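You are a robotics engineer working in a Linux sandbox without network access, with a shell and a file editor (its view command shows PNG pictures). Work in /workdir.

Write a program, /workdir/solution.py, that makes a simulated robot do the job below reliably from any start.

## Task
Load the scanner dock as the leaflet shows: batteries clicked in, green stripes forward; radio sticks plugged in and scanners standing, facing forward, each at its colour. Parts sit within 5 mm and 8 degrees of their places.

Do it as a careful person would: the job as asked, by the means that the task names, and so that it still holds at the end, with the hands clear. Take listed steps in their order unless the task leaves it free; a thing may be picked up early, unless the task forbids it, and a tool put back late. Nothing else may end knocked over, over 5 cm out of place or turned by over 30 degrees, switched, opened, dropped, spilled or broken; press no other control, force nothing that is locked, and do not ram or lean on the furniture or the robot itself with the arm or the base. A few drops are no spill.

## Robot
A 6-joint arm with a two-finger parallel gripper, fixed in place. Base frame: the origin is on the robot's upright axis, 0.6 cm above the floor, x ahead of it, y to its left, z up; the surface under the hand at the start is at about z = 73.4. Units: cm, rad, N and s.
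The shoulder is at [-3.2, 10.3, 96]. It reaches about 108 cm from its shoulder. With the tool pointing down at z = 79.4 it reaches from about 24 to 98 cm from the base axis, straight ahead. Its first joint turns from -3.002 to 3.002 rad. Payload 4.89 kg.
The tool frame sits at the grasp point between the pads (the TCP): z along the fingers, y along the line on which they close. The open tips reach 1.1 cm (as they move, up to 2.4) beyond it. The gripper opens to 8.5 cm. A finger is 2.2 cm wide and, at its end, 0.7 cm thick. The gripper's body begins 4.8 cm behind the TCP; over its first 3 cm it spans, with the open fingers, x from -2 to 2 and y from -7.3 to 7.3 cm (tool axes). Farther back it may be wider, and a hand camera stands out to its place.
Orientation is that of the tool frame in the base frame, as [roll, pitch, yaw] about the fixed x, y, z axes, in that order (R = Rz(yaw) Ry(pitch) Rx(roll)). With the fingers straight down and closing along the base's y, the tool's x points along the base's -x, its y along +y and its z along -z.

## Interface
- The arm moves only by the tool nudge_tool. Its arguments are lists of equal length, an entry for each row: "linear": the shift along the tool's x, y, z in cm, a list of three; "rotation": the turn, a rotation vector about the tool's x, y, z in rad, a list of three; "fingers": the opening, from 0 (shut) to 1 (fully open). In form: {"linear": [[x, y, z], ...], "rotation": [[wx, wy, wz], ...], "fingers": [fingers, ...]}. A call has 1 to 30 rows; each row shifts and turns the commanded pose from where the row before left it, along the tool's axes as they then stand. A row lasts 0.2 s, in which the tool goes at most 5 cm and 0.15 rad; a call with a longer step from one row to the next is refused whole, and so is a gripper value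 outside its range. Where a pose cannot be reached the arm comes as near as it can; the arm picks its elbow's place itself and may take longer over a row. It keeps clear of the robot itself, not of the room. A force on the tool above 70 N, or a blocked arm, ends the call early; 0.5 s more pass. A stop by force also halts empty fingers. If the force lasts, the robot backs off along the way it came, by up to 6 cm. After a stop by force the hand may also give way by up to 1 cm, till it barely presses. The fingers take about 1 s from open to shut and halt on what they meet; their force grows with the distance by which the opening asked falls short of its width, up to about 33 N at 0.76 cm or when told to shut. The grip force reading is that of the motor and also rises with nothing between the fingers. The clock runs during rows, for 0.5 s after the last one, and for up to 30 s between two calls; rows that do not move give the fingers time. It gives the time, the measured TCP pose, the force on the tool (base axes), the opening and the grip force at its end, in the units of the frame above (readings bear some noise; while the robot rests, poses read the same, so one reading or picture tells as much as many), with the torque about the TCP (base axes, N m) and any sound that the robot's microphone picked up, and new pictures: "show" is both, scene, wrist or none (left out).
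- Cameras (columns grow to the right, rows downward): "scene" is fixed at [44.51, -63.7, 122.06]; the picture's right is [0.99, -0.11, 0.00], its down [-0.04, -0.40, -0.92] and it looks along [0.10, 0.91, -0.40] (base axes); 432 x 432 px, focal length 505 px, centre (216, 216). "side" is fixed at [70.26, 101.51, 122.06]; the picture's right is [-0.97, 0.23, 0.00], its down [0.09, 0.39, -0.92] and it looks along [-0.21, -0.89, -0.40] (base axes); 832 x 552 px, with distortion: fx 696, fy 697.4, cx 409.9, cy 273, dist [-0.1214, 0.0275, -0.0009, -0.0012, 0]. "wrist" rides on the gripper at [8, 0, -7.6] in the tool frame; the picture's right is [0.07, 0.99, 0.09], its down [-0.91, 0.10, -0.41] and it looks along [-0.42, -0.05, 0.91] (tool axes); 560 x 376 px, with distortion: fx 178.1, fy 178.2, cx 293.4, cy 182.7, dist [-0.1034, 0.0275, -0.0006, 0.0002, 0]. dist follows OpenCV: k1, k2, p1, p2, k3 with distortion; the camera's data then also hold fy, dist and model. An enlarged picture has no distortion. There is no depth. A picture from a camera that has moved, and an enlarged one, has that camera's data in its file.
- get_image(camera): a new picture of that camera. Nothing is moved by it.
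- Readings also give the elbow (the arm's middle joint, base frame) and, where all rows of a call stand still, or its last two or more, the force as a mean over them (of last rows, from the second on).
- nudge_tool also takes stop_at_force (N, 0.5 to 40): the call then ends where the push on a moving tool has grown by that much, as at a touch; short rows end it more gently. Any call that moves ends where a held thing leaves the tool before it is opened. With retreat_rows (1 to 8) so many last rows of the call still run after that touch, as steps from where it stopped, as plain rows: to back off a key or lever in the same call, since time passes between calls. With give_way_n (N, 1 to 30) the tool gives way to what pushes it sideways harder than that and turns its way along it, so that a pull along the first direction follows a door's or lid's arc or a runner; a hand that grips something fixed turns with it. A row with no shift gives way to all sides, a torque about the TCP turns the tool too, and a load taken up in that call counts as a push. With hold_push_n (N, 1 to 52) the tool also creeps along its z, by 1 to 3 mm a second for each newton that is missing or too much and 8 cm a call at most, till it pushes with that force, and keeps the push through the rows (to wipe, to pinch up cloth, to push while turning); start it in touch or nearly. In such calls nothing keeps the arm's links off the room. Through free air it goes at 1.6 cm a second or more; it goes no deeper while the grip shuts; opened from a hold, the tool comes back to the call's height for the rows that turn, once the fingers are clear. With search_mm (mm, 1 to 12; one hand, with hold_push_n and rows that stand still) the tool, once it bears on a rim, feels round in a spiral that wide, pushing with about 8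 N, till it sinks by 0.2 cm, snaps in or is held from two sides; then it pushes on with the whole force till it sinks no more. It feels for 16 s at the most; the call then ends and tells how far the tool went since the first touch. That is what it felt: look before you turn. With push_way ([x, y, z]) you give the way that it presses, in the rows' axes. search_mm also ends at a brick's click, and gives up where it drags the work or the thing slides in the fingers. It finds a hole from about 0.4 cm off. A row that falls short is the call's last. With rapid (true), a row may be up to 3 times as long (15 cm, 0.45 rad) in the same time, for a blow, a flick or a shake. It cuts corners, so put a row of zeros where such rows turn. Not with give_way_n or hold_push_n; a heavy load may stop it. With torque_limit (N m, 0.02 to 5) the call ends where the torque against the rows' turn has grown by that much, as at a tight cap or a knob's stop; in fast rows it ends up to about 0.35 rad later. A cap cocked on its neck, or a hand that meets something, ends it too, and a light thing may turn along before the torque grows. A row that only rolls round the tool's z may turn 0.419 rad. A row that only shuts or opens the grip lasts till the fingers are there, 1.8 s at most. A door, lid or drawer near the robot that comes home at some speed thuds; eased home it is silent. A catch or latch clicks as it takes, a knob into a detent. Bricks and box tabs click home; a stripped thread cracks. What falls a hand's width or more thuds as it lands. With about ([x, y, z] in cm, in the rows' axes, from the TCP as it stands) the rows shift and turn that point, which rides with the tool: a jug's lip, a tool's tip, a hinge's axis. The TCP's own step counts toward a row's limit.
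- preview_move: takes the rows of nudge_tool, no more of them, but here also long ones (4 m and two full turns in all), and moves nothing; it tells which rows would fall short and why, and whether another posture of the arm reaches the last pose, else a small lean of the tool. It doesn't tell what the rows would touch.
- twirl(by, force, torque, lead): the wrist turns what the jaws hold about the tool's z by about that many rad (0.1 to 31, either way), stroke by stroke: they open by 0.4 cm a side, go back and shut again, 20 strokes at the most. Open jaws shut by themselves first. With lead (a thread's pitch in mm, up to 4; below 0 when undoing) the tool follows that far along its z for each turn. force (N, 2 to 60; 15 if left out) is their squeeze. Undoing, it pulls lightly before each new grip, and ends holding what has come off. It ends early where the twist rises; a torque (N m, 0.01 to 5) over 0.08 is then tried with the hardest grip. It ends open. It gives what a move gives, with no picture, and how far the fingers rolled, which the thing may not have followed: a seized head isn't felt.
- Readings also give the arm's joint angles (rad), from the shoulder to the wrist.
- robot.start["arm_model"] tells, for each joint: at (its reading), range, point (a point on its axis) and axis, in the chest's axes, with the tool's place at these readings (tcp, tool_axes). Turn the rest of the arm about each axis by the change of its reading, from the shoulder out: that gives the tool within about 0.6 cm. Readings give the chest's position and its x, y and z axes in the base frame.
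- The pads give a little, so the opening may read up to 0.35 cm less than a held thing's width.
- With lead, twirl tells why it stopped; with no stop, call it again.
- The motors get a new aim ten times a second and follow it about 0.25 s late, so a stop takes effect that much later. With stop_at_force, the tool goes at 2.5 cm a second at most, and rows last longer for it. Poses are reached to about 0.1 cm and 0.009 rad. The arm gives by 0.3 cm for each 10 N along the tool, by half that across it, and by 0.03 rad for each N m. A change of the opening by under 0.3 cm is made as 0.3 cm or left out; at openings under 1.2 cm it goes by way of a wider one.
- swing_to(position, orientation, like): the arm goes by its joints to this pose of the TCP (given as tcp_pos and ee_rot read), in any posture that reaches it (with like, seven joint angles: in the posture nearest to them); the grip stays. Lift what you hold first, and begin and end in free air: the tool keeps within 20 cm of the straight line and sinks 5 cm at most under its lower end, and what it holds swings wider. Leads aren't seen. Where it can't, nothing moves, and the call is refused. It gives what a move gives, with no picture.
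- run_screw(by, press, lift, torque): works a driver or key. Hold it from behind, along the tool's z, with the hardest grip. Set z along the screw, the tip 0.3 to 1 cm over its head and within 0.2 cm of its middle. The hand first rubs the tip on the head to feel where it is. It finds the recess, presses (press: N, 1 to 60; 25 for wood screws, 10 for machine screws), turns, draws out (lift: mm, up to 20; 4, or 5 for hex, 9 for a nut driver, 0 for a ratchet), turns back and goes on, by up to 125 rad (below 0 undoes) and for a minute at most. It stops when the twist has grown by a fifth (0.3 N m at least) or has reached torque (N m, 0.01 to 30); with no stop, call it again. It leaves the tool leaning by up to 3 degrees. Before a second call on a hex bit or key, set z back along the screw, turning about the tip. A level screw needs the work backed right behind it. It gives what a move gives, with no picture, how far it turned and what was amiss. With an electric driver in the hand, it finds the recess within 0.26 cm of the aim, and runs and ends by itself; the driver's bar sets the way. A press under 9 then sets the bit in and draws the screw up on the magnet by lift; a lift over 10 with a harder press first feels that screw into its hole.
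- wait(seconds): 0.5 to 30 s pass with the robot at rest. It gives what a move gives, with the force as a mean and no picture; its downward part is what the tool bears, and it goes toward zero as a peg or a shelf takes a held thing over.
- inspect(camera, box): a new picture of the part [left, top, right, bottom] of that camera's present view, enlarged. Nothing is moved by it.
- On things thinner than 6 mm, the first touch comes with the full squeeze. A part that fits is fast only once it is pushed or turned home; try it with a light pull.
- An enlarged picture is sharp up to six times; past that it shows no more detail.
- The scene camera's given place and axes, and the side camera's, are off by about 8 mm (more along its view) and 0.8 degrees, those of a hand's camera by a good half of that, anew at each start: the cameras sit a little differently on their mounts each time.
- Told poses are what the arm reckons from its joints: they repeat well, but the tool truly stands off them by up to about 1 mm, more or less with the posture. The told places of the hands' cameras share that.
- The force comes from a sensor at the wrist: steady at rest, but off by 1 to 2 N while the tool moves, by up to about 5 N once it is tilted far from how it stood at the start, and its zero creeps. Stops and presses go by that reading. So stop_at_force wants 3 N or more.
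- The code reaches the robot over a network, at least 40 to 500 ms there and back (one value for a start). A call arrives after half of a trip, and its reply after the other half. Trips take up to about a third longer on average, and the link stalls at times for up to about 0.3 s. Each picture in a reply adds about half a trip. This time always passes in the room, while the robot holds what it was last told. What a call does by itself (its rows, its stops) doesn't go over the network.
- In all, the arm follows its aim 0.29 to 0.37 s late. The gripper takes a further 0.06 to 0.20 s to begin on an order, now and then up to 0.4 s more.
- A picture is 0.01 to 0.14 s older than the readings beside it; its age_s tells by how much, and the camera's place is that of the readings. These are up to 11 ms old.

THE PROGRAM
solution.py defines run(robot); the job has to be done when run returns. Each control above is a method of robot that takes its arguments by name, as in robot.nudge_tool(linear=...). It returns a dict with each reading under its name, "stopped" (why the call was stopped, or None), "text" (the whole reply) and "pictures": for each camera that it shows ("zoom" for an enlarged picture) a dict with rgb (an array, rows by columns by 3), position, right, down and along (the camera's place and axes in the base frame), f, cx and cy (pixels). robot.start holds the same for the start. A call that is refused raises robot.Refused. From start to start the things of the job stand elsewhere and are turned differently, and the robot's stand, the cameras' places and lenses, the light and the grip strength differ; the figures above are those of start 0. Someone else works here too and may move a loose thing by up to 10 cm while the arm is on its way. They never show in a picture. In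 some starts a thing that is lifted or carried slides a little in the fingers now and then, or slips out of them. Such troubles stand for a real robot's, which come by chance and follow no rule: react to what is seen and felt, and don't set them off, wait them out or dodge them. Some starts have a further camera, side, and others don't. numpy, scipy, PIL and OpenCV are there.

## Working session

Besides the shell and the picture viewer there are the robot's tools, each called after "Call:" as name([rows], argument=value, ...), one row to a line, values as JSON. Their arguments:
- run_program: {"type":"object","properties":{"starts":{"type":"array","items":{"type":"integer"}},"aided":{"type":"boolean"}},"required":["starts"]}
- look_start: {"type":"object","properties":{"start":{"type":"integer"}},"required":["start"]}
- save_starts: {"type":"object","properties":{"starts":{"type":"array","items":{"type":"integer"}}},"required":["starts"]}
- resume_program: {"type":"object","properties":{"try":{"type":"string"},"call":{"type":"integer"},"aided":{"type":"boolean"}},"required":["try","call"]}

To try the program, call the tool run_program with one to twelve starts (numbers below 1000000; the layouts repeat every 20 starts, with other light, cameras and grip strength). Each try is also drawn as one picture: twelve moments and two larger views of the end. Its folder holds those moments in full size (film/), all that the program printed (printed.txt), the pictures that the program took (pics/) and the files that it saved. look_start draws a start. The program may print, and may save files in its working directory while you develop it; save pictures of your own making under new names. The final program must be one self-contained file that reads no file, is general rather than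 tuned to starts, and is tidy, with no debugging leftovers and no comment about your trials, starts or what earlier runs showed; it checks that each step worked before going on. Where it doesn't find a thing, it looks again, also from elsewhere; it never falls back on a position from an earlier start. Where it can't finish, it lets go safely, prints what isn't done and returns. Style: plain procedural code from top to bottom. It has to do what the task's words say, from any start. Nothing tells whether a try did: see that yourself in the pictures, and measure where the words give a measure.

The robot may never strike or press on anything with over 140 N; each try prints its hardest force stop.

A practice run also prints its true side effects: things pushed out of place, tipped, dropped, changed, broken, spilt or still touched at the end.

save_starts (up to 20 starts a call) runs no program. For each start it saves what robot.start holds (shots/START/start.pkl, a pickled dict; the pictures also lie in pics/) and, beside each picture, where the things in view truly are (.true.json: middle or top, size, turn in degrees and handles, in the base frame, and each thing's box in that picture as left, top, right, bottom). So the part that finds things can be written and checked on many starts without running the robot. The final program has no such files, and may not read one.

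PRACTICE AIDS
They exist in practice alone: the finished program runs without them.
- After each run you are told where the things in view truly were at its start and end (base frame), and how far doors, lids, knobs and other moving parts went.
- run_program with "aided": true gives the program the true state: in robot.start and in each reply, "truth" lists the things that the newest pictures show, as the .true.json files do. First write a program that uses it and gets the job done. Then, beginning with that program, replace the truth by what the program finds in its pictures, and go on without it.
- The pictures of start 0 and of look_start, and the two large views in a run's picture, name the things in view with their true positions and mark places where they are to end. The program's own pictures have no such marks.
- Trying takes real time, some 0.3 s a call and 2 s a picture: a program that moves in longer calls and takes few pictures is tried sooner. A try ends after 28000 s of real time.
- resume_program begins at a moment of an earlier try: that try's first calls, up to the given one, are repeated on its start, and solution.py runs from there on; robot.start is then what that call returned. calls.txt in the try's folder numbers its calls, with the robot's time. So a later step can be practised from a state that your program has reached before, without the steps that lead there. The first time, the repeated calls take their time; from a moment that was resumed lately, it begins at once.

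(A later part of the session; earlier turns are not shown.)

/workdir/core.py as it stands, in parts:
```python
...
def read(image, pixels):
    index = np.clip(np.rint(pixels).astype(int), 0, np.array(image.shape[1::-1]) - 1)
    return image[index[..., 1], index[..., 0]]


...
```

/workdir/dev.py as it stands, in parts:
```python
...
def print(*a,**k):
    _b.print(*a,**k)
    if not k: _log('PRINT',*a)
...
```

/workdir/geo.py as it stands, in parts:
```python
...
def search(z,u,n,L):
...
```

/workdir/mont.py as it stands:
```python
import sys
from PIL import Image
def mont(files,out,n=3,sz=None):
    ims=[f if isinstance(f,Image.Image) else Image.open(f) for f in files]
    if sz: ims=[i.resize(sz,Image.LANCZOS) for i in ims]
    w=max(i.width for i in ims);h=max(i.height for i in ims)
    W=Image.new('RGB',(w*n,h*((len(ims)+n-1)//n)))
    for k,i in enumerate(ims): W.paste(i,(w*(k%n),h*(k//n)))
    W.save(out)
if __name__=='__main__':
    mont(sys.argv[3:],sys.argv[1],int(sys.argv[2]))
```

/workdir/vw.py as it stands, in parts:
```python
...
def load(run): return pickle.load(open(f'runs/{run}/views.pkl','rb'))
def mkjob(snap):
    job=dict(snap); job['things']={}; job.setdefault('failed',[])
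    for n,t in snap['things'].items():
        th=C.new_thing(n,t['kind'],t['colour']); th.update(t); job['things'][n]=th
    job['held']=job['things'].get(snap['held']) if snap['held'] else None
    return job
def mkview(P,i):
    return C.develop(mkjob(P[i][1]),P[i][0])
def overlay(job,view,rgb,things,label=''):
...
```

View /workdir/v.png

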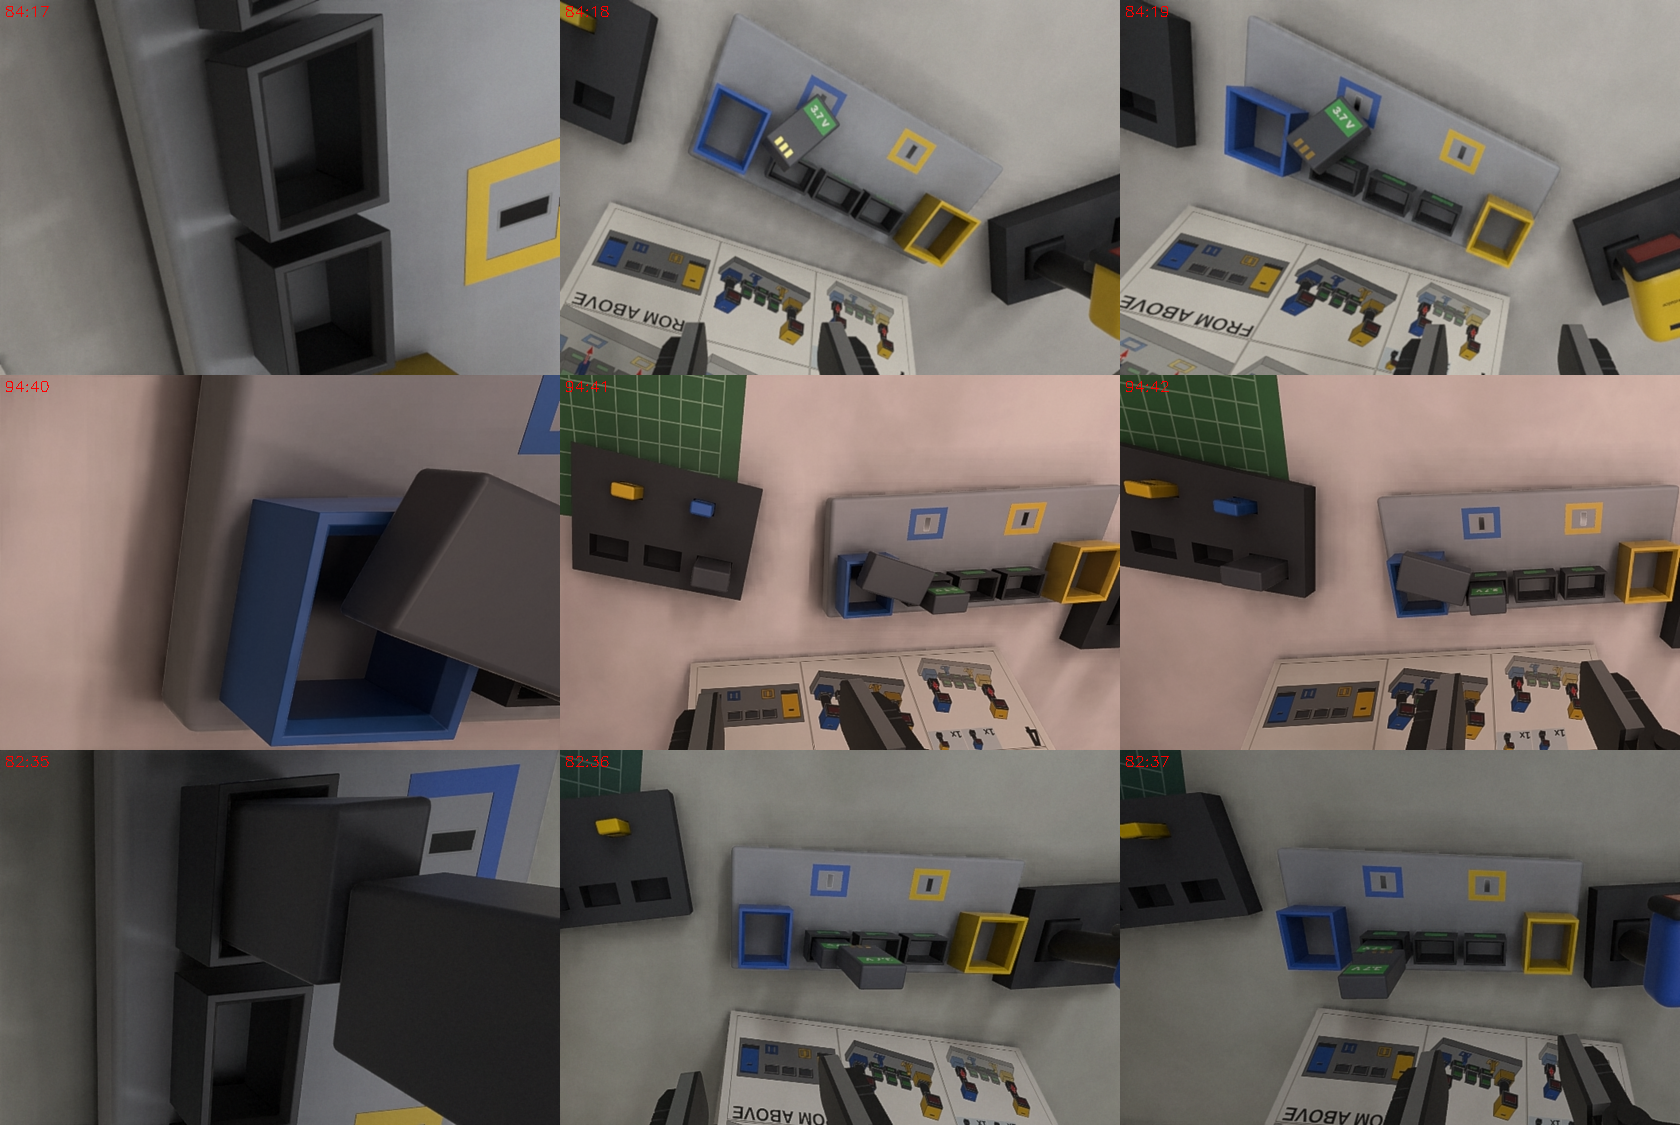

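```bash
cd /workdir && python - <<'EOF'
import glob,re
n=0;picks=0
for f in sorted(glob.glob('runs/*/out.txt')):
    L=open(f).read().split('\n'); picks+=sum('picked pic' in l for l in L)
    for i,l in enumerate(L):
        if 'slipped out' in l:
            pk=[x for x in L[:i] if 'plan pitch' in x or 'picked pic' in x or 'hover pic' in x][-1]
            ex=[x for x in L[:i] if 'examine' in x][-1]
            ev=[x for x in L[:i] if '!!!' in x or 'left the tool' in x][-1:]
            nx=[x for x in L[i:] if re.search(r'examine \w+ \w+ True',x)][:1]
            g=lambda x: re.search(r'\] (\[.*?\]) yaw \S+ tilt (\S+)',x).groups() if re.search(r'\] (\[.*?\]) yaw \S+ tilt (\S+)',x) else None
            print(f.split('/')[1],l.split()[0],l.split('PRINT')[1].split(':')[0],'|',pk.split()[:2],'from',g(ex),'tcp',re.search(r'\[.*?\]',ev[0]).group(0) if ev else None,'to',g(nx[0]) if nx else None)
print(picks)
EOF
cat fallset.py chk7.py
```

```text
017_start15 107.7  battery 3 | ['101.1', 'hover'] from ('[ 57.7  -55.8   77.33]', '0.5') tcp [72.75, -30.24, 88.3] to ('[ 78.68 -31.34  77.58]', '90.1')
017_start15 305.4  blue stick | ['286.4', 'plan'] from ('[ 55.61 -49.93  76.48]', '0.7') tcp [55.6, -49.9, 83.84] to ('[ 55.62 -50.01  76.52]', '0.8')
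023_start10 125.5  battery 1 | ['116.4', 'picked'] from ('[61.56  5.76 77.51]', '0.6') tcp [63.43, 34.54, 93.11] to ('[62.51  0.46 77.54]', '0.1')
024_start12 82.4  battery 1 | ['73.3', 'picked'] from ('[ 63.63 -10.88  76.88]', '0.6') tcp [69.23, 13.75, 88.62] to ('[62.52  8.36 77.94]', '89.6')
024_start12 844.4  battery 3 | ['839.2', 'picked'] from ('[ 75.25 -35.51  73.95]', '89.6') tcp [73.3, -34.06, 91.07] to ('[ 76.2  -36.81  73.95]', '89.4')
024_start16 1008.6  yellow scanner | ['955.7', 'picked'] from ('[54.43 37.59 75.86]', '86.9') tcp None to ('[67.88 56.52 81.83]', '0.6')
031_start71 181.8  battery 3 | ['166.8', 'plan'] from ('[ 39.66 -69.54  77.01]', '1.4') tcp [39.53, -69.56, 84.78] to ('[ 39.74 -69.48  77.06]', '1.5')
032_start90 1392.0  blue stick | ['1365.8', 'plan'] from ('[47.49 23.32 75.06]', '90.3') tcp [48.56, 23.62, 82.15] to ('[48.36 23.49 75.04]', '89.5')
032_start99 424.6  battery 2 | ['417.4', 'picked'] from ('[ 47.72 -55.2   76.95]', '0.8') tcp [66.43, -30.28, 91.62] to ('[ 62.14 -36.32  76.27]', '0.2')
032_start99 919.7  yellow stick | ['910.0', 'picked'] from ('[ 45.47 -48.77  76.07]', '0.4') tcp [60.87, -27.12, 90.45] to ('[ 63.39 -33.74  73.98]', '89.3')
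032_start99 1093.2  blue stick | ['1087.0', 'picked'] from ('[ 54.48 -43.88  75.47]', '0.1') tcp [59.95, -39.9, 90.44] to ('[ 59.2  -37.58  73.5 ]', '91.1')
621
from vw import *
import glob,re,os
TN={'yellow stick':'yellow radio stick','blue stick':'blue radio stick','yellow scanner':'yellow stocktake scanner','blue scanner':'blue stocktake scanner'}
S=pickle.load(open('fallset.pkl','rb')) if os.path.exists('fallset.pkl') else []
done={s[0] for s in S}
for f in sorted(glob.glob('runs/*/out.txt')):
    run=f.split('/')[1]; L=open(f).read().split('\n')
    if run in done or not any('fallen' in l for l in L): continue
    P=load(run)
    for l in L:
        m=re.search(r'examine (\w+ \w+)',l)
        if m: name=m.group(1)
        m=re.search(r'fallen [23] \S+ pic(\d+)',l)
        if m:
            i=int(m.group(1)); job=mkjob(P[i][1])
            ts=[t for k in range(i-3,min(i+3,len(P))) for t in P[k][2] if t['name']==TN.get(name,'scanner battery')]
            if name.startswith('battery'):
                ts=[t for t in ts if all(np.linalg.norm(C.middle(o)-t['centre'])>1 for o in job['things'].values() if o['kind']=='battery' and o['name']!=name)]
            S.append((run,i,name,[(P[k][0],P[k][1]) for k in (i-1,i)],ts[0] if ts else None))
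pickle.dump(S,open('fallset.pkl','wb'))
print(len(S))
from vw import *
import time
S=pickle.load(open('fallset.pkl','rb'))
TC={'stick':(0,0,2.45),'battery':(0,0,3.3),'scanner':(0,-2.08,7.95)}
for run,i,name,P,t in S:
    if len(sys.argv)>1 and not any(a in f'{run}:{i} {name}' for a in sys.argv[1:]): continue
    job=mkjob(P[1][1]); part=job['things'][name]
    for th in job['things'].values(): th.update({k:v for k,v in C.new_thing('',th['kind'],th['colour']).items() if k in('boxes','opaque')})
    K={'015_start39':.74,'016_start23':1.04,'017_start14':.89,'017_start15':1.02,'017_start19':.92,'023_start10':.94}.get(run,.88)/.88
    P=[(p,dict(s,white=s['white']*K)) for p,s in P]
    views=[mkview(P,0),mkview(P,1)]
    cs=[v['camera'][:3,3]+v['camera'][:3,2]*(job['table']+1.3-v['camera'][2,3])/v['camera'][2,2] for v in views]
    cs=[]
    for v in views:
        d=v['camera'][:3,:3]@np.append((np.array(v['image'].shape[1::-1])/2-v['centre'])/v['f'],1)
        cs.append(v['camera'][:3,3]+d*(job['table']+1.3-v['camera'][2,3])/d[2])
    centre=np.mean(cs,axis=0)
    vis=[bool(C.in_picture(v,C.project(job,v,np.array(t['centre'])))) for v in views] if t else None
    if not vis or not all(vis): continue
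    views=[C.without_known_edges(job,part,v) for v in views]
    print(run,i,name,t and (t['centre'],t['tilt']),'off %.0f'%np.linalg.norm(centre-t['centre']) if t else '',vis)
    for slopes in (C.RESTING_SLOPES,C.LEANING_SLOPES):
        t0=time.time(); r=C.match_fallen(job,part,views,centre,slopes,0.35)
        errs=[np.linalg.norm(C.apply(x['pose'],TC[part['kind']])-t['centre']) if t else 99 for x in r]
        print('    %.0fs'%(time.time()-t0),['err %.1f tilt %.0f ev %.2f'%(e,np.degrees(np.arccos(x['pose'][2,2])),C.support(job,x,views,C.DOUBT)) for e,x in zip(errs,r)],flush=True)
        if (errs and min(errs)<1) or not vis or not any(vis): break
```

```bash
cd /workdir && grep -A32 "blue stick: DROPPED" runs/032_start94/out.txt | grep -v hold_push | cut -c1-175; echo; grep -A400 "yellow stick: DROPPED" runs/032_start87/out.txt | grep -v "rows" | grep -v hover | awk '!/grip pic/ || (c++%7==0)' | cut -c1-175 | head -24
```

```text
1772.0 PRINT blue stick: DROPPED at [ 60.5 -44.4  86.8]
1775.6 examine blue stick False True pic206 sup[0.07, '..', 0.2] [ 60.5  -44.35  76.92] yaw -116.0 tilt 0.6 ERR [-10.1    1.15   1.92] yaw 21.0 truetilt 90 seat 19.01 1.466
1782.1 fallen 4 0.76 pic208 sup[0.71, '..', 0.92] ['[ 70.61 -45.46  75.09] yaw 42.3 tilt 89.2 ERR [0.01 0.04 0.09] yaw 179.3 truetilt 90', '[ 70.41 -45.48  75.35] yaw 152.1 ti
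1798.0 examine blue stick True True pic210 sup[0.86] [ 70.64 -45.5   75.07] yaw 43.3 tilt 90.8 ERR [0.04 0.   0.07] yaw -179.7 truetilt 90 seat 16.59 1.969
1798.0    plan pitch -0 width 4.9 open 7.3 tray [-3.3 -0.   3.2] [[13.3, 1.6, 0.0, 0.0], [18.9, -0.1, 0.0, 0.0]]
1820.3 PRINT blue stick: the fingers did not close on it properly (opening 4.03 cm)
1830.0 examine blue stick True True pic213 sup[0.89, 0.86] [ 70.4  -45.23  75.07] yaw 43.2 tilt 90.7 ERR [ 0.   -0.03  0.07] yaw -179.8 truetilt 90 seat 16.35 1.966
1830.0    plan pitch -0 width 4.9 open 7.3 tray [-6.7  0.   3.2] [[13.7, -1.5, 0.0, 0.4], [19.0, -0.1, 0.0, 0.0]]
1853.2 PRINT blue stick: the fingers did not close on it properly (opening 4.03 cm)
1861.6 examine blue stick True True pic216 sup[0.84, 0.83] [ 70.16 -44.97  75.03] yaw 43.4 tilt 90.9 ERR [ 0.06 -0.07  0.03] yaw -179.6 truetilt 90 seat 16.14 1.971
1861.6    plan pitch -0 width 4.9 open 7.3 tray [-3.3 -0.   3.2] [[14.0, 1.6, 0.0, 0.0], [18.9, -0.1, 0.0, 0.0]]
1883.5 PRINT blue stick: the fingers did not close on it properly (opening 4.0 cm)
1892.4 examine blue stick True True pic219 sup[0.9, 0.83] [ 69.9  -44.71  75.03] yaw 43.7 tilt 90.8 ERR [-0.   -0.01  0.03] yaw -179.3 truetilt 90 seat 15.92 1.973
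1892.4    plan pitch -0 width 4.9 open 7.3 tray [-6.7  0.   3.2] [[14.4, -1.6, 0.0, 0.0], [19.0, -0.1, 0.0, 0.0]]
1915.2 PRINT blue stick: the fingers did not close on it properly (opening 4.03 cm)
1924.3 examine blue stick True True pic222 sup[0.86, 0.86] [ 69.68 -44.5   75.09] yaw 43.8 tilt 90.7 ERR [-0.02  0.    0.09] yaw 179.8 truetilt 90 seat 15.74 1.971
1924.3    plan pitch -90 width 2.0 open 3.2 tray [ 3.8 -1.2  3.2] [[13.5, 0.0, 0.0, 0.0], [17.6, 0.5, 0.0, 0.0]]
1942.2       rows {'stop_at_force': 10} [70.34, -45.38, 78.48] [-0.8, -0.9, -0.1] 3.15 ['TOUCH'] 
1944.9 PRINT blue stick: the fingers did not close on it properly (opening 3.15 cm)
1952.4 examine blue stick True True pic225 sup[0.93, 0.85] [ 69.68 -44.53  75.04] yaw 43.8 tilt 90.6 ERR [-0.02 -0.03  0.04] yaw 179.8 truetilt 90 seat 15.78 1.970
1952.4    plan pitch -0 width 4.9 open 7.3 tray [ 6.7 -0.   3.2] [[16.3, 1.4, 0.5, 0.0], [4.3, -0.2, 0.1, 0.0]]
1974.9    picked pic226 sup[0.88] 4.85 [-0.06 -2.45  2.24] [-0.  57.3]
1984.0    grip pic227 sup[] [-0.26 -2.45  2.59] [-0.  57.3] [ 53.94 -55.52  80.11] yaw 133.1 tilt 89.8 ERR [ 0.04 -0.02 -0.39] yaw -179.9 truetilt 89
1984.0    hover pic227 sup[] [ 56.99 -52.65  75.7 ] yaw -136.9 tilt 0.0 ERR [ 0.09 -0.05  0.  ] yaw 0.1 truetilt 0
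1988.9       rows {'stop_at_force': 5} [54.66, -56.28, 79.62] [-1.1, -0.2, 0.4] 4.85 ['TOUCH'] [0.03 0.05] h=-0.30
1988.9    inserted False h=-0.30
1999.1 examine blue stick True True pic229 sup[0.86] [ 53.87 -55.5   77.64] yaw 133.1 tilt 90.1 ERR [ 0.07 -0.    0.04] yaw -179.9 truetilt 90 seat 34.18 1.589
1999.1    plan pitch -45 width 2.0 open 4.4 tray [-3.5 -3.   0.6] [[17.6, -1.5, 0.7, 0.0], [39.0, -0.1, 0.1, 0.0]]
2017.3    picked pic230 sup[0.93] 2.0 [ 2.4 -0.   5.4] [-40.4   0. ]
2027.2    grip pic232 sup[0.94] [ 2.36 -0.    5.37] [-40.4   0. ] [ 57.37 -47.99  82.67] yaw 43.5 tilt 0.2 ERR [-0.03  0.01  0.07] yaw -179.5 truetilt 1
2027.2    hover pic233 sup[0.95] [ 56.96 -52.68  75.76] yaw -136.8 tilt 0.0 ERR [ 0.06 -0.08  0.06] yaw 0.2 truetilt 0
2032.9       rows {'stop_at_force': 5} [56.04, -46.59, 81.73] [-0.8, 1.2, 2.3] 2.0 ['TOUCH'] [-0.04 -0.01] h=1.21

 926.2 PRINT yellow stick: DROPPED at [ 45.5 -42.7  85.6]
 935.1 examine yellow stick False True pic94 sup[0.17, '..', 0.44] [ 45.48 -42.62  75.69] yaw -106.6 tilt 1.6 ERR [-1.52 -4.02 -1.71] yaw 17.4 truetilt 90 seat 20.64 0.975
 943.7 fallen 4 0.7 pic96 sup[0.81, '..', 0.92] ['[ 46.94 -38.6   77.5 ] yaw 139.9 tilt 91.0 ERR [-0.06 -0.    0.1 ] yaw -96.1 truetilt 90', '[ 47.34 -37.77  77.4 ] yaw 78.6 t
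 957.9 examine yellow stick True True pic98 sup[0.92] [ 46.91 -38.58  77.5 ] yaw 13.9 tilt 90.1 ERR [-0.09  0.02  0.1 ] yaw 137.9 truetilt 90 seat 19.21 1.849
 957.9    plan pitch 60 width 1.1 open 3.5 tray [-3.5 -3.   0.6] [[39.9, 1.2, 0.5, 0.0], [23.1, 0.5, 0.7, 0.0]]
 976.9    picked pic99 sup[0.8] 1.08 [-2.97 -0.    4.  ] [49.7 -0. ]
 990.5    grip pic101 sup[] [-2.97 -0.    4.  ] [49.7 -0. ] [ 35.62 -50.93  81.11] yaw -140.4 tilt 0.3 ERR [-0.18 -0.13  0.21] yaw 0.6 truetilt 1
1063.0    grip pic111 sup[] [-2.97 -0.    4.  ] [49.7 -0. ] [ 35.38 -51.16  78.41] yaw -140.7 tilt 0.2 ERR [-0.12 -0.06  0.21] yaw 0.3 truetilt 1
1132.6    grip pic122 sup[] [-2.97 -0.    4.  ] [49.7 -0. ] [ 35.86 -50.68  78.46] yaw -140.6 tilt 0.1 ERR [-0.14 -0.08  0.26] yaw 0.4 truetilt 1
1162.4    inserted False h=0.12
1166.3 PRINT yellow stick: it would not go in
1178.7 examine yellow stick True True pic126 sup[0.9] [ 46.83 -38.75  77.51] yaw -15.8 tilt 90.0 ERR [-0.07  0.05  0.11] yaw 90.2 truetilt 90 seat 19.37 1.848
1178.7    plan pitch 45 width 1.1 open 3.5 tray [-3.5 -3.   0.6] [[40.0, 1.2, 0.7, 0.0], [34.3, -1.7, 0.7, 0.0]]
1199.5    picked pic127 sup[0.91] 1.12 [-2.56  0.    4.74] [40.8 -0. ]
1258.2    grip pic135 sup[] [-2.28  0.    4.45] [40.8 -0. ] [ 35.61 -50.9   81.35] yaw 39.2 tilt 0.2 ERR [0.01 0.1  0.45] yaw 0.2 truetilt 0
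1329.9    grip pic145 sup[] [-2.31  0.    4.49] [40.8 -0. ] [ 35.9  -51.2   78.32] yaw 39.6 tilt 0.3 ERR [ 0.   -0.    0.42] yaw -0.4 truetilt 1
1392.6    inserted False h=0.06
1396.6 PRINT yellow stick: it would not go in
1409.2 examine yellow stick True True pic154 sup[0.88] [ 46.68 -39.2   77.47] yaw -52.3 tilt 89.9 ERR [-0.02 -0.    0.07] yaw 20.7 truetilt 90 seat 19.76 1.845
1409.2    plan pitch -45 width 1.1 open 3.5 tray [-3.5 -3.   0.6] [[40.0, -1.9, 0.7, 0.0], [26.8, -2.4, 0.6, 0.0]]
1434.4    picked pic155 sup[0.9] 1.08 [2.51 0.   4.77] [-40.6  -0. ]
1461.0    grip pic159 sup[] [2.54 0.   4.81] [-40.6  -0. ] [ 35.55 -50.94  78.34] yaw -140.7 tilt 0.3 ERR [-0.05  0.06  0.04] yaw 0.3 truetilt 0
1528.4    grip pic169 sup[] [2.51 0.   4.77] [-40.6  -0. ] [ 35.63 -50.96  81.17] yaw -140.7 tilt 0.3 ERR [0.03 0.04 0.07] yaw 0.3 truetilt 0
1602.3    grip pic179 sup[] [2.51 0.   4.77] [-40.6  -0. ] [ 36.   -50.56  78.34] yaw -140.3 tilt 0.3 ERR [0.   0.04 0.04] yaw -0.3 truetilt 0
```

```bash
cd /workdir && awk '$1>985 && $1<1035' runs/032_start87/out.txt | cut -c1-170; python - <<'EOF'
from vw import *
ims=[]
for run,idx in (('032_start87',((101,102),(102,103),(103,104))),('032_start94',((209,211),(210,211),(211,211)))):
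    P=load(run)
    for i,j in idx:
        job=mkjob(P[j][1]); 
        if job['held']: job['held']['pose']=P[i][1]['tool']@job['held']['in_hand']
        ims.append(overlay(job,mkview(P,i),P[i][0]['rgb'],job['things'].values(),run[-2:]+':'+str(i)))
mont(ims,'v.png',3)
EOF
```

```text
 990.5    grip pic101 sup[] [-2.97 -0.    4.  ] [49.7 -0. ] [ 35.62 -50.93  81.11] yaw -140.4 tilt 0.3 ERR [-0.18 -0.13  0.21] yaw 0.6 truetilt 1
 990.5    hover pic102 sup[] [ 34.83 -55.47  74.44] yaw -140.6 tilt 0.0 ERR [-0.07  0.03 -0.06] yaw 0.4 truetilt 0
 997.7       rows {'stop_at_force': 5} [34.08, -52.19, 79.72] [-0.2, -0.2, 1.4] 1.08 ['TOUCH'] [ 0.01 -0.02] h=1.43
 999.6       rows {'hold_push_n': 6} [34.07, -52.2, 79.71] [-0.1, 0.7, 4.6] 1.08 [] [ 0.02 -0.02] h=1.43
1001.6       rows {'hold_push_n': 12} [34.06, -52.23, 79.68] [-2.2, 0.8, 12.9] 1.08 [] [0.01 0.01] h=1.41
1003.3    grip pic103 sup[] [-2.97 -0.    4.  ] [49.7 -0. ] [ 35.61 -50.9   78.38] yaw -140.8 tilt 0.2 ERR [-0.19 -0.1   0.18] yaw 0.2 truetilt 1
1007.7       rows {'stop_at_force': 5} [34.2, -52.11, 79.71] [-0.2, -0.4, 1.1] 1.08 ['TOUCH'] [0.09 0.01] h=1.42
1009.6       rows {'hold_push_n': 6} [34.21, -52.11, 79.72] [0.0, 0.0, 4.5] 1.08 [] [0.08 0.  ] h=1.42
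1011.5       rows {'hold_push_n': 12} [34.18, -52.14, 79.7] [0.2, 0.8, 10.6] 1.08 [] [0.08 0.01] h=1.42
1013.3    grip pic104 sup[] [-2.97 -0.    4.  ] [49.7 -0. ] [ 35.75 -50.87  78.46] yaw -140.4 tilt 0.3 ERR [-0.15 -0.07  0.26] yaw 0.6 truetilt 1
1017.6       rows {'stop_at_force': 5} [33.94, -52.24, 79.76] [0.1, -0.2, 1.3] 1.08 ['TOUCH'] [-0.07 -0.02] h=1.46
1019.5       rows {'hold_push_n': 6} [33.93, -52.25, 79.76] [0.2, 0.2, 4.1] 1.08 [] [-0.07 -0.03] h=1.46
1021.5       rows {'hold_push_n': 12} [33.92, -52.28, 79.75] [0.3, 1.6, 13.9] 1.08 [] [-0.07 -0.02] h=1.46
1023.2    grip pic105 sup[] [-2.97 -0.    4.  ] [49.7 -0. ] [ 35.48 -51.    78.39] yaw -140.8 tilt 0.3 ERR [-0.12 -0.1   0.29] yaw 0.2 truetilt 1
1030.2    grip pic107 sup[] [-2.97 -0.    4.  ] [49.7 -0. ] [ 35.67 -50.92  81.19] yaw -140.3 tilt 0.3 ERR [-0.13 -0.12  0.19] yaw -0.3 truetilt 1
1030.2    hover pic108 sup[] [ 34.83 -55.47  74.44] yaw -140.6 tilt 0.0 ERR [-0.07  0.03 -0.06] yaw 0.4 truetilt 0
```

View /workdir/v.png

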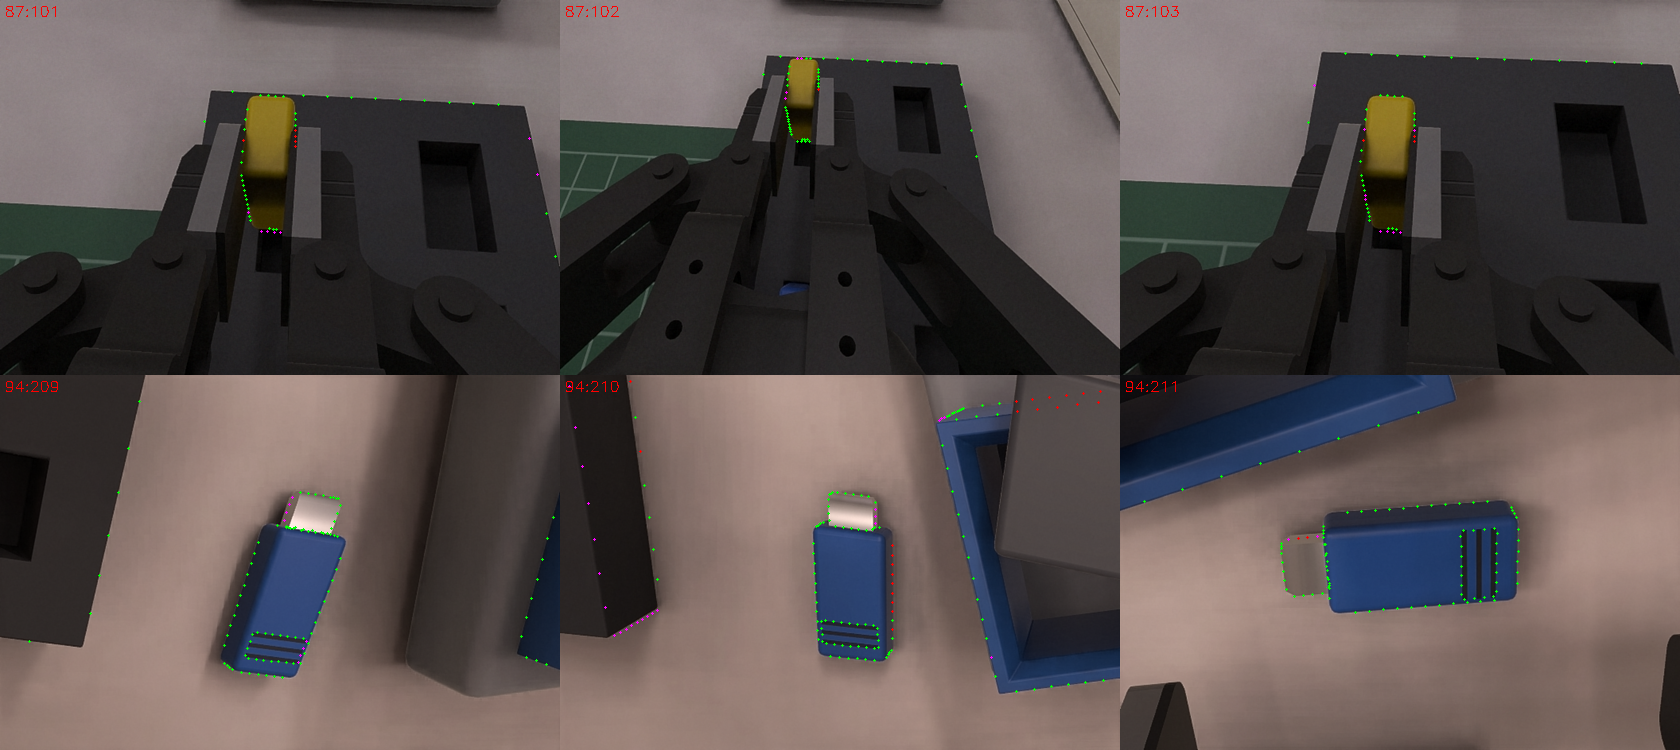

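```bash
cd /workdir && python - <<'EOF'
import glob,re
import numpy as np
for f in sorted(glob.glob('runs/0[23]*/out.txt')):
    L=open(f).read().split('\n'); on=False
    for l in L:
        m=re.search(r'examine (\w+ \w+)',l)
        if m: name=m.group(1)
        if 'plan pitch' in l:
            on='stick' in name and re.search(r'tray \[.*0\.6\]',l); seq=[]; head=' '.join(l.split()[2:6])
        if on:
            h=re.search(r"TOUCH'\] \[\s*(\S+)\s+(\S+)\s*\] h=(\S+)",l)
            if h: seq.append('(%s,%s)%s'%h.groups())
            if 'inserted' in l or 'PRINT' in l: print(f.split('/')[1],head,len(seq),' '.join(seq[-3:] if len(seq)<12 else seq[-6:-1])); on=False
EOF
```

```text
024_start11 pitch -60 width 2.0 2 (0.01,0.03)1.17 (0.05,-0.06)0.05
024_start11 pitch 60 width 1.1 6 (-0.01,-0.03)1.31 (0.12,0.09)2.23 (-0.13,-0.04)0.28
024_start12 pitch -45 width 1.1 1 (-0.03,0.02)0.04
024_start13 pitch -45 width 2.0 2 (0.02,-0.01)1.22 (0.13,-0.1)0.17
024_start13 pitch 60 width 2.0 1 (0.03,0.1)0.01
024_start13 pitch 60 width 2.0 1 (0.01,0.02)-0.13
024_start13 pitch 60 width 2.0 4 (0.05,0.31)1.21 (0.19,-0.02)1.06 (-0.04,0.05)-0.12
024_start13 pitch 60 width 2.0 5 (0.02,0.29)1.11 (0.23,-0.01)1.07 (0.01,-0.03)-0.06
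024_start13 pitch 60 width 2.0 7 (0.,0.01)1.02 (0.21,-0.02)0.96 (0.06,-0.01)-0.16
024_start13 pitch 60 width 2.0 2 (0.22,0.02)1.08 (-0.,0.02)0.05
024_start13 pitch -60 width 2.0 3 (-0.13,0.)1.25 (-0.19,0.05)2.10 (0.01,0.01)-0.35
024_start13 pitch -60 width 2.0 2 (-0.19,0.05)2.14 (-0.01,0.01)-0.09
024_start16 pitch -45 width 1.1 5 (-0.09,0.06)1.11 (0.06,-0.02)1.14 (0.18,0.09)0.07
032_start82 pitch 60 width 2.0 3 (0.04,0.04)1.05 (0.08,0.02)1.10 (-0.05,0.)0.02
032_start82 pitch 60 width 1.1 1 (-0.02,0.03)0.04
032_start84 pitch 60 width 1.1 1 (-0.01,0.06)0.10
032_start84 pitch 60 width 2.0 1 (-0.02,-0.03)0.05
032_start84 pitch 60 width 1.1 3 (0.,0.)1.16 (0.05,0.05)1.21 (-0.06,-0.08)0.13
032_start87 pitch 60 width 1.1 13 (0.04,0.29)1.45 (0.02,-0.3)1.44 (-0.,0.05)1.43 (0.18,-0.07)1.44 (-0.18,0.06)1.47
032_start87 pitch 45 width 1.1 13 (0.02,0.27)1.59 (-0.01,-0.33)1.58 (0.03,-0.04)1.20 (0.25,0.)1.56 (-0.26,-0.02)1.65
032_start87 pitch -45 width 1.1 13 (-0.01,0.24)1.24 (0.05,-0.28)1.24 (0.02,-0.06)1.22 (0.31,-0.)1.24 (-0.3,0.01)1.30
032_start87 pitch -30 width 1.1 1 (-0.,0.07)0.06
032_start87 pitch 45 width 2.0 3 (-0.,-0.)1.38 (0.11,-0.01)1.40 (-0.06,0.04)0.30
032_start90 pitch 60 width 1.1 1 (-0.01,0.02)0.13
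032_start90 pitch 60 width 2.0 2 (-0.01,0.)1.09 (0.08,-0.08)0.11
032_start94 pitch -60 width 2.0 13 (-0.04,0.25)1.18 (-0.04,-0.25)1.12 (-0.03,-0.02)1.17 (0.19,-0.03)1.21 (-0.18,-0.07)2.07
032_start94 pitch -60 width 2.0 2 (-0.01,-0.02)1.14 (0.08,0.04)0.05
032_start94 pitch -45 width 2.0 2 (-0.04,-0.01)1.21 (0.09,0.01)-0.02
032_start99 pitch -45 width 1.1 4 (0.08,0.08)1.11 (-0.05,-0.01)1.17 (0.01,0.03)-0.01
032_start99 pitch 60 width 1.1 1 (0.01,0.04)0.38
032_start99 pitch 60 width 2.0 3 (0.02,0.04)1.13 (0.08,-0.)1.20 (-0.06,0.03)-0.07
```

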